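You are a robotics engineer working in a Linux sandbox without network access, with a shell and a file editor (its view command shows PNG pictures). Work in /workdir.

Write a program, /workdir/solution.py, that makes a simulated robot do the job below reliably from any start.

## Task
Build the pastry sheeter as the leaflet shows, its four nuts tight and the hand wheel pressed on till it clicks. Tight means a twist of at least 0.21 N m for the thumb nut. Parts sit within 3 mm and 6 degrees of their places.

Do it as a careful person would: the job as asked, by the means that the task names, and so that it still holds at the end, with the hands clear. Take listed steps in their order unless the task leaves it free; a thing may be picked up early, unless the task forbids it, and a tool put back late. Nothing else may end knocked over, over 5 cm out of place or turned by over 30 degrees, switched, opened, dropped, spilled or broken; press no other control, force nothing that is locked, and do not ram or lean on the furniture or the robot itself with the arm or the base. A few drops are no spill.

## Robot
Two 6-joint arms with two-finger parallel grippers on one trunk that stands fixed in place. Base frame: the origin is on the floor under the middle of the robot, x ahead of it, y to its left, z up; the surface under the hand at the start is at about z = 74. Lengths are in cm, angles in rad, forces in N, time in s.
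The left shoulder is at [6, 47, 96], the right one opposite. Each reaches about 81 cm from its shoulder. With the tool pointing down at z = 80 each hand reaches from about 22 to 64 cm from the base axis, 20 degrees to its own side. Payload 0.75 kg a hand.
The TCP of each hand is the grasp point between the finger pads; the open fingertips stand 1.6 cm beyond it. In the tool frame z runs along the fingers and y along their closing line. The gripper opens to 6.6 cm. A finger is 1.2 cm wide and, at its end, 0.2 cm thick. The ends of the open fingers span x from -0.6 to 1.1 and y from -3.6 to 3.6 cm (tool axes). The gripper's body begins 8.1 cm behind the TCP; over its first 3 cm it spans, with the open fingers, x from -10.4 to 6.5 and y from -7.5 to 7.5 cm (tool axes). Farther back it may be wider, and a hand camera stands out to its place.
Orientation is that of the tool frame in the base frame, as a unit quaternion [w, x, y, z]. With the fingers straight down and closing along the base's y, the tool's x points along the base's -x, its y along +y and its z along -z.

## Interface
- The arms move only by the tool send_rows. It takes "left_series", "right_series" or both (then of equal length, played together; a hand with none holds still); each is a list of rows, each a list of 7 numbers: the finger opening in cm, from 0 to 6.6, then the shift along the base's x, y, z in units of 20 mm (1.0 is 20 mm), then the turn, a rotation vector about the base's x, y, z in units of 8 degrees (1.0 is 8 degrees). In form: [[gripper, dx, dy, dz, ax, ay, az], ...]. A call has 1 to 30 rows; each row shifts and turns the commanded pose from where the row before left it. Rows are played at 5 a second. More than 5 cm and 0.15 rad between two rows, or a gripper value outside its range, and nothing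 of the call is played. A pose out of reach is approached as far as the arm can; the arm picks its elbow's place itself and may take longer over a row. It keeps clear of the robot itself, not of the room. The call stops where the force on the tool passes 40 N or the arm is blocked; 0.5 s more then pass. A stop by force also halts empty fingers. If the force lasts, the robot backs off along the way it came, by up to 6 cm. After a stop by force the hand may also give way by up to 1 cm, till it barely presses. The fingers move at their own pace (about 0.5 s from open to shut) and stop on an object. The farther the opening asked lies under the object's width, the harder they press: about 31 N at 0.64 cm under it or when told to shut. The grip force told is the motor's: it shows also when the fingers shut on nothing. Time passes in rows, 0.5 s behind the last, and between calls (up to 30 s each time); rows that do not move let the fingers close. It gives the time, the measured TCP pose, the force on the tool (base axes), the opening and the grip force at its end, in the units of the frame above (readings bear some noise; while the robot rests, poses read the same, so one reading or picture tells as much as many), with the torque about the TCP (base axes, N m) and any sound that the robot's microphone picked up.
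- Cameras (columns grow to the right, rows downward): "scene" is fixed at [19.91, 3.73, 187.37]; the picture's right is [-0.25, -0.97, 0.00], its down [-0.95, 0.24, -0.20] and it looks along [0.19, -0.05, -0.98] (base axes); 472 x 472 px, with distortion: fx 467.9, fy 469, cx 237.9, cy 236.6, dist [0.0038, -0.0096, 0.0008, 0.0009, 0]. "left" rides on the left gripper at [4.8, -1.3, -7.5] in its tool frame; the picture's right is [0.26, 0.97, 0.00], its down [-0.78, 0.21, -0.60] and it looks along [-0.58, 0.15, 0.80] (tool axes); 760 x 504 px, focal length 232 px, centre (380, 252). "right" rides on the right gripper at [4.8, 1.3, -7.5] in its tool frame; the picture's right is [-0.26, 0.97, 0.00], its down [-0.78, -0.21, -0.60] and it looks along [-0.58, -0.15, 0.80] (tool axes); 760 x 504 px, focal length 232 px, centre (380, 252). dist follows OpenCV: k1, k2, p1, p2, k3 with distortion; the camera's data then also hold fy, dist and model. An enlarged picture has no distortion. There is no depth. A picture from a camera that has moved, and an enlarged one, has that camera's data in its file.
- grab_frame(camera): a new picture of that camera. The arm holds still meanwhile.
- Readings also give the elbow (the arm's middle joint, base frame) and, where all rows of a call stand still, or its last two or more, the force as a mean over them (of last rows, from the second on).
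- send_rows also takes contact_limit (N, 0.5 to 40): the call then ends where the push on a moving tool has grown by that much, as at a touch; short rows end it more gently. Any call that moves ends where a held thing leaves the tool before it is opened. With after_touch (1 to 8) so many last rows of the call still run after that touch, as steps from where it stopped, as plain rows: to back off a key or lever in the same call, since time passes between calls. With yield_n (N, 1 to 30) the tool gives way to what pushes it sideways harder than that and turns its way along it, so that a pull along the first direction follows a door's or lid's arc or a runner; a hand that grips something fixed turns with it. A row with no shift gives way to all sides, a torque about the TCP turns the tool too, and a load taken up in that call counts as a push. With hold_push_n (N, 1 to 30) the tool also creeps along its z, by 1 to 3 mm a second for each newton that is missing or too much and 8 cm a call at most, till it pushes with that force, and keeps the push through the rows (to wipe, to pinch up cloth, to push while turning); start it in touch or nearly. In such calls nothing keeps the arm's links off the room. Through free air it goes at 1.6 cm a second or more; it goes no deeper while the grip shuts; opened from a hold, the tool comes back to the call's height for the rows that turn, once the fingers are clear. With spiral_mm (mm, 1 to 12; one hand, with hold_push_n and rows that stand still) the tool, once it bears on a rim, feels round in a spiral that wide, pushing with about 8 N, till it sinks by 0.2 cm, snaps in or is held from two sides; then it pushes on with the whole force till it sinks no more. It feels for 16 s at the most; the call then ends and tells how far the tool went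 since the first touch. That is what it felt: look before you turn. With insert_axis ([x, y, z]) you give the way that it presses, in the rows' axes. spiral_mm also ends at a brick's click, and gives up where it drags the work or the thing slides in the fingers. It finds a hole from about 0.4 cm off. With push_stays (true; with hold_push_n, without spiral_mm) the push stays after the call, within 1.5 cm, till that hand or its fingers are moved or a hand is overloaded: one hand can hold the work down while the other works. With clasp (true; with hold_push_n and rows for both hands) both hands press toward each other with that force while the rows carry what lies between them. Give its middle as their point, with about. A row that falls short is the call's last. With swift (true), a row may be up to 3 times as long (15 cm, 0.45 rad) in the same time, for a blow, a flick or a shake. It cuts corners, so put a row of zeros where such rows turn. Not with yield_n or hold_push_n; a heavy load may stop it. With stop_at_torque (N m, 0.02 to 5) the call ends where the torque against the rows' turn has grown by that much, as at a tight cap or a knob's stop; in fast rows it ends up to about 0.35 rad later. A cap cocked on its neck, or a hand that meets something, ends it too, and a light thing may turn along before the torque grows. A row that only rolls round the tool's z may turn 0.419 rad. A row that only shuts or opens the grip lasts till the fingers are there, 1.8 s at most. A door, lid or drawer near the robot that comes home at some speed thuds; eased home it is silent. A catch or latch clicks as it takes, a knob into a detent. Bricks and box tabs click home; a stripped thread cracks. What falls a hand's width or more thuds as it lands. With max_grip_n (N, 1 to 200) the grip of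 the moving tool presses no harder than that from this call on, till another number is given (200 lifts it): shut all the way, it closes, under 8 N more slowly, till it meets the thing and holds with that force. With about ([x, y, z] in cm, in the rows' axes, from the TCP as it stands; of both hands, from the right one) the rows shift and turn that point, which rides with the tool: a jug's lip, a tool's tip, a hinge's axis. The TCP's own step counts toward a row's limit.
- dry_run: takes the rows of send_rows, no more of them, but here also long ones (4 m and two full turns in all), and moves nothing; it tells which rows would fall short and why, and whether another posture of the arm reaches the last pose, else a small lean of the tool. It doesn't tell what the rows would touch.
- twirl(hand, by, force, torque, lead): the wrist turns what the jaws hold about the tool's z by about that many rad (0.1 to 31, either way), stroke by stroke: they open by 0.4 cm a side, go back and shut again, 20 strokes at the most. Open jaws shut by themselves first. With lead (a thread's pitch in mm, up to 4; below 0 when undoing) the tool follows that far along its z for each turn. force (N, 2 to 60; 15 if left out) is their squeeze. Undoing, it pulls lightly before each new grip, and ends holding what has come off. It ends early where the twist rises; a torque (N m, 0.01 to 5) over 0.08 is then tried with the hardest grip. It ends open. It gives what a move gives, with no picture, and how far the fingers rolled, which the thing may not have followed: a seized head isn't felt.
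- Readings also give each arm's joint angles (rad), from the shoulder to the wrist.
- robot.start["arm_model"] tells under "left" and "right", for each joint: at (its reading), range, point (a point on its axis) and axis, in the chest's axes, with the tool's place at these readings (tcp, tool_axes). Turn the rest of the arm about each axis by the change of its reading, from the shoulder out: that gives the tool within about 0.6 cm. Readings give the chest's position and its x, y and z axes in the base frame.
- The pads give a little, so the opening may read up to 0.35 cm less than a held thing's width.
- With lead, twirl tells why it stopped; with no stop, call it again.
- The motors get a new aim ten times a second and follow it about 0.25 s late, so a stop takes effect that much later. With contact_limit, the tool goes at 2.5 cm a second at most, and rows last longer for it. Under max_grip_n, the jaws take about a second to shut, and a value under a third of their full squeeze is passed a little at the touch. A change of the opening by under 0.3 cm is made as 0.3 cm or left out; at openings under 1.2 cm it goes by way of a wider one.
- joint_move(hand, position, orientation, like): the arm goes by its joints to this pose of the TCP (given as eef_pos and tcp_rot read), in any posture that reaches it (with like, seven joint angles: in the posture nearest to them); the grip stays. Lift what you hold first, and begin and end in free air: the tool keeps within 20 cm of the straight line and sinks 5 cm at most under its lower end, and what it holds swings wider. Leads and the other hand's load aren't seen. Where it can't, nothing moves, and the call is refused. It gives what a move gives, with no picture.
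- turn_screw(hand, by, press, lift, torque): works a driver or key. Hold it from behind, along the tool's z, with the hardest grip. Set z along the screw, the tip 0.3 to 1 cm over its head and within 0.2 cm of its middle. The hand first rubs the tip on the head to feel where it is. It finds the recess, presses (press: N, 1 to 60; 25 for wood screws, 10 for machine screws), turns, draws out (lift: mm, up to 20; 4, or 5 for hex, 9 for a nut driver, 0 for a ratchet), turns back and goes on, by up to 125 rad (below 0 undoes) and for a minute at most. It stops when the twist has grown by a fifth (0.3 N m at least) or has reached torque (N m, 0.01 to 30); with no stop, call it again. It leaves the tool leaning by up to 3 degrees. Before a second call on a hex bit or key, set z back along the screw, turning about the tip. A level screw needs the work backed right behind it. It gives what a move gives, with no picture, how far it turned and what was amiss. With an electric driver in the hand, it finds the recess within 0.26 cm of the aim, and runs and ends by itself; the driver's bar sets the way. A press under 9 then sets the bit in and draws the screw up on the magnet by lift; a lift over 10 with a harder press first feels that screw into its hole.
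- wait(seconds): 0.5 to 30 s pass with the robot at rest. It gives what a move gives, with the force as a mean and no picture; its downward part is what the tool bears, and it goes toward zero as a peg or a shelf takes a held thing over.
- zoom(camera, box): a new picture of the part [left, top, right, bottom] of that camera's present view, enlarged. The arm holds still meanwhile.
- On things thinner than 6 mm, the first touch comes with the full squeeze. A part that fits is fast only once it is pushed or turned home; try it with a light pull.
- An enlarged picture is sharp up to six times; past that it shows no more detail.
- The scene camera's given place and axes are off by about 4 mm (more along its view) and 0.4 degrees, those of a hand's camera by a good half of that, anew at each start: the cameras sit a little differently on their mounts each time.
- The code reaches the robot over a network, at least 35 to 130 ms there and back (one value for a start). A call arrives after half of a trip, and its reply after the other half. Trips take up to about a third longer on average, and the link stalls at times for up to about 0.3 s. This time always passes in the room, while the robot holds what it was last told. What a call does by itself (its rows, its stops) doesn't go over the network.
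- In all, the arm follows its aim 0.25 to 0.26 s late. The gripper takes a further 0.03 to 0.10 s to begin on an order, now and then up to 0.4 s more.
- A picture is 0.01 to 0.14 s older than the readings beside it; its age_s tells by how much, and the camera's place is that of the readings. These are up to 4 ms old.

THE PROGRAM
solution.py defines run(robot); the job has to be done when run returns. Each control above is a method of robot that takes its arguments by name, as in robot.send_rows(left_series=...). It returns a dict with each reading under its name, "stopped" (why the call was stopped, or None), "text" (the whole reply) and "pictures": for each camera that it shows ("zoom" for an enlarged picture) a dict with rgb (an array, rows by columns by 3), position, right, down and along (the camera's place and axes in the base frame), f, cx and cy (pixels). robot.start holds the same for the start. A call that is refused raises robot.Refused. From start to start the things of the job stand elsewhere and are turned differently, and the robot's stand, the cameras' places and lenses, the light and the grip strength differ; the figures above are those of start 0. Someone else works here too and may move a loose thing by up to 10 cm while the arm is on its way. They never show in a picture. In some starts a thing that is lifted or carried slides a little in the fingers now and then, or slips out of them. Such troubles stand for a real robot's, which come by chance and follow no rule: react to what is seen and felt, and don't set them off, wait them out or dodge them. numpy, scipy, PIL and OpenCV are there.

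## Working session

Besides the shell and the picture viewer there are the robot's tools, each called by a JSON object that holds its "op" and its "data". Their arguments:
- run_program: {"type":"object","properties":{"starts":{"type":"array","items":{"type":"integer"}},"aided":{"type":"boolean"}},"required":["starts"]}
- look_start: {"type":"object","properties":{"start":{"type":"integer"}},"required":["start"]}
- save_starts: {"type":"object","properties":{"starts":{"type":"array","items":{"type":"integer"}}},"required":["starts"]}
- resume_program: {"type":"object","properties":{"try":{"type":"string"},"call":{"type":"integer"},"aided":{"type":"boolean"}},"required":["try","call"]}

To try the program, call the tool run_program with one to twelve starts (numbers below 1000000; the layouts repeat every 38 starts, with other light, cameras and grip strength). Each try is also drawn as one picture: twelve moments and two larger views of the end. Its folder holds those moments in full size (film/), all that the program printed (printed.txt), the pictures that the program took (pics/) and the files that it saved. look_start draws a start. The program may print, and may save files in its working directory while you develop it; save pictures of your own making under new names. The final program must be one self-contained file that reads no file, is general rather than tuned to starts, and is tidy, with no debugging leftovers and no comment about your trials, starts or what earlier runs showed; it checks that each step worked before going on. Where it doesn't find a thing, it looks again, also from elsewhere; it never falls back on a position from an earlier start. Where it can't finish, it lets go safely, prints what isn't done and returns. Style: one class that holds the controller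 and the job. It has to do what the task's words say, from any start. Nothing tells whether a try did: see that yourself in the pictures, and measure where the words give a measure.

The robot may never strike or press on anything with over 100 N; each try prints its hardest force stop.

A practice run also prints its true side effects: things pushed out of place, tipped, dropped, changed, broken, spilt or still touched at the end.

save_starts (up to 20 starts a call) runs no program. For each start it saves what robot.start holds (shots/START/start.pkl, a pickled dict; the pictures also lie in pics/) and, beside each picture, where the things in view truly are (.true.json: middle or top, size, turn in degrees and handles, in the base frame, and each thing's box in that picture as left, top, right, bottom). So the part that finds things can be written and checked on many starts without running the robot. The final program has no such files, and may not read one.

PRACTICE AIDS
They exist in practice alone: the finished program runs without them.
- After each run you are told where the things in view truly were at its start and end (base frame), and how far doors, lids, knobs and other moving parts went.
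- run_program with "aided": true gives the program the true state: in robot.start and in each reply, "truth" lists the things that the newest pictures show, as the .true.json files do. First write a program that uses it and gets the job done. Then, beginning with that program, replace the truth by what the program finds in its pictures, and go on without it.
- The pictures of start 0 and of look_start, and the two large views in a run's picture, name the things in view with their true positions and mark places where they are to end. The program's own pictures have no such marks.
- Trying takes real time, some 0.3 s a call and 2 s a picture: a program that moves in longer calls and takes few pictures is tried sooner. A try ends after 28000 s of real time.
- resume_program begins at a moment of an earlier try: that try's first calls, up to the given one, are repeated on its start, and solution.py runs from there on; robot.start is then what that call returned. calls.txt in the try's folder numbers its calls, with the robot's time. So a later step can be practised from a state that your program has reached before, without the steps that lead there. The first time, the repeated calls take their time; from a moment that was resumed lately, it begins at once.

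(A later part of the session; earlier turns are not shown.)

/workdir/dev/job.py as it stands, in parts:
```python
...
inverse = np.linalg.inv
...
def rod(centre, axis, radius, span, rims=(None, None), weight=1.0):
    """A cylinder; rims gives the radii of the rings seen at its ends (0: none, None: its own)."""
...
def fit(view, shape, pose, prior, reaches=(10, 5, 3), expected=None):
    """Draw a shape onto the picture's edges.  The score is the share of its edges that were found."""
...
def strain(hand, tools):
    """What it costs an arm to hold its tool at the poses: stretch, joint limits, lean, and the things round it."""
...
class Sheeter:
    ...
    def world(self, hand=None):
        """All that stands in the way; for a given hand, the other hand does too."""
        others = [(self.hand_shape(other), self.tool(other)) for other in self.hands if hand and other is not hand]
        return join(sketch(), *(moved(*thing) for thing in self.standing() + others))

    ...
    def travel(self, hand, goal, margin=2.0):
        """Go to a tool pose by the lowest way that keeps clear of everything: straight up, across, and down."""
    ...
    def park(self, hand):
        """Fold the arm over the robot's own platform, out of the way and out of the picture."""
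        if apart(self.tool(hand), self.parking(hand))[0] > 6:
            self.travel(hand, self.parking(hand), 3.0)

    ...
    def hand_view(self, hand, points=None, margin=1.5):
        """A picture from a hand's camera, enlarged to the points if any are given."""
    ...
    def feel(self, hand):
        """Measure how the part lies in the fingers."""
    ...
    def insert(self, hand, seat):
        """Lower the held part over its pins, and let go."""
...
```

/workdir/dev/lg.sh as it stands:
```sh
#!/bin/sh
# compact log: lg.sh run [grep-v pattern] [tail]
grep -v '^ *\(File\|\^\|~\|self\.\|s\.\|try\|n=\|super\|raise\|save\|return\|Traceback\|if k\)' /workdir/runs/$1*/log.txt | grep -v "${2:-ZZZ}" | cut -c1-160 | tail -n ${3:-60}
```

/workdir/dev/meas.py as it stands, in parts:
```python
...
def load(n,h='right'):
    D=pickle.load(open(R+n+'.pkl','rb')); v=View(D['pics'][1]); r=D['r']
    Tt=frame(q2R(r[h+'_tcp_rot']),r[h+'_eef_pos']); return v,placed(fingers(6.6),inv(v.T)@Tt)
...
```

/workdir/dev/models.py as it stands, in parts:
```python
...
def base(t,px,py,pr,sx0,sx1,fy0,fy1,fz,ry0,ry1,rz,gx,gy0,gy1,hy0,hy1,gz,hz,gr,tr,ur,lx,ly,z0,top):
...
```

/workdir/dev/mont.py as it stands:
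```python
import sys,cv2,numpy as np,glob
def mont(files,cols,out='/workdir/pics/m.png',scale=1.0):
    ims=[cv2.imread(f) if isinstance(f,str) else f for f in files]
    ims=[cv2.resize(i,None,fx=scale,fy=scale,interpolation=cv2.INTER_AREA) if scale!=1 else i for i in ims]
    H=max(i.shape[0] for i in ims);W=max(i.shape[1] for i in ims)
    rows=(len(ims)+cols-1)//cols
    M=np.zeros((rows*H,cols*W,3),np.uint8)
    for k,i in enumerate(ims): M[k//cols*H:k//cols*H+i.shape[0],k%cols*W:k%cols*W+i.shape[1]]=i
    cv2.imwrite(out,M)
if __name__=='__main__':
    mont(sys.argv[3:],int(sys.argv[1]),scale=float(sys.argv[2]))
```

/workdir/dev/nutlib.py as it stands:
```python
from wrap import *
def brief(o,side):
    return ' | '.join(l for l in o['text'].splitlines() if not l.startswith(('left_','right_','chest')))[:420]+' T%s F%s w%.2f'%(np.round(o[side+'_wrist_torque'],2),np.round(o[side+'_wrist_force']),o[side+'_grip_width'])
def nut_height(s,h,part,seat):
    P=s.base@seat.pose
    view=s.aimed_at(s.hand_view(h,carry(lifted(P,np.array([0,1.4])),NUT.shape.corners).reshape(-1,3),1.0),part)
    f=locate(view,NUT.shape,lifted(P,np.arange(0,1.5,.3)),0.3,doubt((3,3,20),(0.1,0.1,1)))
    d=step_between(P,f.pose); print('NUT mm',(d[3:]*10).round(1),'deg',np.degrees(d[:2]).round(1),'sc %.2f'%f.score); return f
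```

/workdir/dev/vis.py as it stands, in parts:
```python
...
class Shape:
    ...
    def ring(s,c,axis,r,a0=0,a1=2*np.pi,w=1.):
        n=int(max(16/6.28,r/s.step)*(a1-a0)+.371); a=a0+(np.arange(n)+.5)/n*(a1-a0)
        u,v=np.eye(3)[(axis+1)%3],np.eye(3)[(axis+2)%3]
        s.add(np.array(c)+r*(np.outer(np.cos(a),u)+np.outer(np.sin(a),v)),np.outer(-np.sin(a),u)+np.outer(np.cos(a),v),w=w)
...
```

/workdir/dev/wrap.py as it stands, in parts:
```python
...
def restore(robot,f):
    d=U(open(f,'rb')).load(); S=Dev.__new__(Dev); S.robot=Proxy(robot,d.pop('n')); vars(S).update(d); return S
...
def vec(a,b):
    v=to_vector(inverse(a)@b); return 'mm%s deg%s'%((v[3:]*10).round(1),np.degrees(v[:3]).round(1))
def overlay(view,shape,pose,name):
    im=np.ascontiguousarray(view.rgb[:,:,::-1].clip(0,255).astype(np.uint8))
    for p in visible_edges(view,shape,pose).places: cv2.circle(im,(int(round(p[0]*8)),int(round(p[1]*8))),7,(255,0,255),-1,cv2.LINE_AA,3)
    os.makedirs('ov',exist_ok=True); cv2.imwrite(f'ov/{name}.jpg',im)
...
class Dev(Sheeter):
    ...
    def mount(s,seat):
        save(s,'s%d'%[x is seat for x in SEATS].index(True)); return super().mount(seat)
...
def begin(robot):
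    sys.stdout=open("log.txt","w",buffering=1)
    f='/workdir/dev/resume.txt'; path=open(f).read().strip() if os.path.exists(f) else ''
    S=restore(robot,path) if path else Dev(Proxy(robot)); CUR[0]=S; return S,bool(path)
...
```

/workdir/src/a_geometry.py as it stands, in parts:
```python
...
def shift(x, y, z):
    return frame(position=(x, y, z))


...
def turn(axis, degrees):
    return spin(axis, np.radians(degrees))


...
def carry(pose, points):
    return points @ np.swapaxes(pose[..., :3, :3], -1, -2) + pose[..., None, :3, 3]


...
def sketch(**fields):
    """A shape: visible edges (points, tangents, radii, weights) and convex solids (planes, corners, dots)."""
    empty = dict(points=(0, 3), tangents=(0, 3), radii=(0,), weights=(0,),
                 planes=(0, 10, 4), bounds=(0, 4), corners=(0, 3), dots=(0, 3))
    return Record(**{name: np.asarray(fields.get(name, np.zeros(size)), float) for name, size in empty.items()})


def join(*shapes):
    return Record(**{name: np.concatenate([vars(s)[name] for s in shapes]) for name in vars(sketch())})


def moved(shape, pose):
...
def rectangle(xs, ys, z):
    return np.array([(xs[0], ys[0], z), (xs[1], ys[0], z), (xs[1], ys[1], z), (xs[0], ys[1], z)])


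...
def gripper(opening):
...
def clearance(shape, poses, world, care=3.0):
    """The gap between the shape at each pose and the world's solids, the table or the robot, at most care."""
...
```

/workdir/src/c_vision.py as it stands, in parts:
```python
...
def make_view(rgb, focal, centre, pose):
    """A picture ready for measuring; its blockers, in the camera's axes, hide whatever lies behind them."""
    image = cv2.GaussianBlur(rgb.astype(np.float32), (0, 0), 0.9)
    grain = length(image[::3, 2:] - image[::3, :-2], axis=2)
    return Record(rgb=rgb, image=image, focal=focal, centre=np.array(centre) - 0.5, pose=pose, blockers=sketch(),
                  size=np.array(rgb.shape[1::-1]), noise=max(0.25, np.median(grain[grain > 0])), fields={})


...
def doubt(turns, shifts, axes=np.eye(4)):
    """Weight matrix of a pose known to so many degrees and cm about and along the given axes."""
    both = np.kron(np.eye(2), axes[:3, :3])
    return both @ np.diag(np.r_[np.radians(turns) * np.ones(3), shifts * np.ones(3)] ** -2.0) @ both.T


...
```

{"op": "resume_program", "data": {"try": "030_start14", "call": 1195}}

```text
start 14: the program ran to its end; ended at 2062 s after 34 calls; force stops 0; side effects: sh wheel is still touched; picture: runs/031_start14/film.png
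truly, at the start (base frame, cm): sheeter base middle [41.5, 3.1, 81.1], turned -87.0 degrees; black bearing block middle [26.4, -12.0, 76.1], turned -66.0 degrees; black bearing block middle [28.5, -17.5, 76.1], turned -90.0 degrees; red bearing block middle [26.7, -22.4, 76.2], turned -79.0 degrees; red bearing block middle [28.5, -27.5, 76.2], turned -90.0 degrees; white bearing block middle [28.4, -32.6, 75.2], turned -93.0 degrees; white bearing block middle [29.5, -37.1, 75.2], turned -93.0 degrees; long-axle roller middle [27.3, 32.3, 77.0], turned -176.0 degrees; short-axle roller middle [34.8, 34.3, 77.0], turned -176.0 degrees; steel dough bed middle [44.9, 33.5, 75.4], turned -92.0 degrees; yellow dough guide middle [49.2, -15.3, 74.9], turned 15.0 degrees; steel dough bed middle [53.9, 33.3, 75.4], turned -92.0 degrees; yellow dough guide middle [53.2, -12.9, 74.9], turned -177.0 degrees; bridge plate middle [40.7, -21.7, 75.5], turned -92.0 degrees; thumb nut middle [28.0, 11.9, 74.7], turned 152.0 degrees; thumb nut middle [52.7, 18.0, 74.7], turned -82.0 degrees
truly, at the end (base frame, cm): sheeter base middle [41.5, 3.1, 81.1], turned -87.0 degrees; black bearing block middle [41.9, -5.7, 77.5], turned -87.0 degrees; black bearing block middle [41.1, 12.0, 77.5], turned -87.0 degrees; red bearing block middle [41.0, 11.9, 81.8], turned 93.0 degrees; red bearing block middle [41.9, -5.7, 81.8], turned 93.0 degrees; white bearing block middle [41.0, 12.0, 85.2], turned 93.0 degrees; white bearing block middle [41.9, -5.7, 85.2], turned 93.0 degrees; long-axle roller middle [41.5, 1.8, 79.6], turned 3.0 degrees; short-axle roller middle [41.4, 3.2, 83.9], turned 3.0 degrees; steel dough bed middle [36.1, 2.8, 81.2], turned 93.0 degrees; yellow dough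 guide middle [36.3, -3.1, 82.4], turned -87.0 degrees; steel dough bed middle [47.0, 3.4, 81.2], turned -87.0 degrees; yellow dough guide middle [35.7, 8.8, 82.4], turned -87.0 degrees; bridge plate middle [41.5, 3.2, 87.9], turned -87.0 degrees; thumb nut middle [43.9, 12.1, 87.7], turned 23.0 degrees; thumb nut middle [39.1, -5.8, 87.7], turned -67.0 degrees
```

```bash
cd /workdir && dev/lg.sh 031 ZZZ 60; ls runs/031*/state* runs/031*/ov | tr '\n' ' '
```

```text
1195 t2006 plan hand wheel 16s cost 8.6 right +0.0/+30 
    1200 sight hand whee sc 0.56 n 197 mm[-2.7 -5.   4.6] deg[ 0.2 -0.9 -3. ]
    1201 slide [ 0.3  1.5 -3.7] F[ 1. -1.  5.] d43.4
    1202 sight hand whee sc 0.50 n 199 mm[ 0.1 -0.6  0.1] deg[ 0.2 -0.6  0.2]
    1203 settle 1 mm[-0.   0.8  1.2] deg[-0.   0.3  0.3]
    1204 slide [-0.3  2.2 -0.7] F[ 2. -0.  5.] d43.4
    1207 settle 3 mm[ 0.6 -0.2  0.2] deg[0.1 0.2 0.2]
    1208 shut 2.28
    1209 slide [ 0.8  0.  -0.7] F[  5.   0. -10.] d43.4
    1210 feel hand whee sc 0.52 n 176 mm[-0.   0.3 -0.9] deg[ 0.4 -0.5  0.5]
    1214 sight_base base sc 0.49 n 180 mm[ 0.1  0.3 -0.3] deg[-0.  0. -0.]
    1215 feel hand whee sc 0.46 n 173 mm[ 0.  0. -0.] deg[ 0.1 -0.1  0.1]
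    1216 slide [-1.9 -2.  -2.3] F[-7. -5.  6.] d42.4
    1220 settle 4 mm[-0.5 -0.4  0.3] deg[ 0.2 -0.1  0.1]
1220 t2056 [-0.05  0.87 -0.49] [ 0.01 -0.49 -0.87]
    1223 slide [ 0.4 -2.7 -0.3] F[-13. -13.   8.] d42.8
goal 2.0 at 2.27 F 12
    1224 slide [ 0.9 -5.4 -0.6] F[-15. -17.  10.] d42.9
goal 1.7 at 2.25 F 16
    1225 slide [ 1.1 -7.9 -2.1] F[-19. -21.  10.] d43.0
goal 1.4 at 2.20 F 20
    1226 slide [ 1.3 -9.7 -4. ] F[-18. -21.  10.] d43.1
goal 1.1 at 2.08 F 20
    1227 feel hand whee sc 0.43 n 178 mm[-3.5 -1.5 -0.3] deg[-3.7  8.6  1.4]
    1228 feel hand whee sc 0.47 n 178 mm[8.6 1.7 1. ] deg[  4.6 -25.4   0.9]
held wheel mm[ 0.6  0.4 21. ] deg[ -2.7   8.3 -13.5]
runs/031_start14/state_1210_wheelheld.pkl runs/031_start14/state_1220_lined.pkl runs/031_start14/state_1228_pushed.pkl  runs/031_start14/ov: 1200_sight.jpg 1202_sight.jpg 1210_feel.jpg 1214_sight_base.jpg 1215_feel.jpg 1227_feel.jpg 1228_feel.jpg 
```

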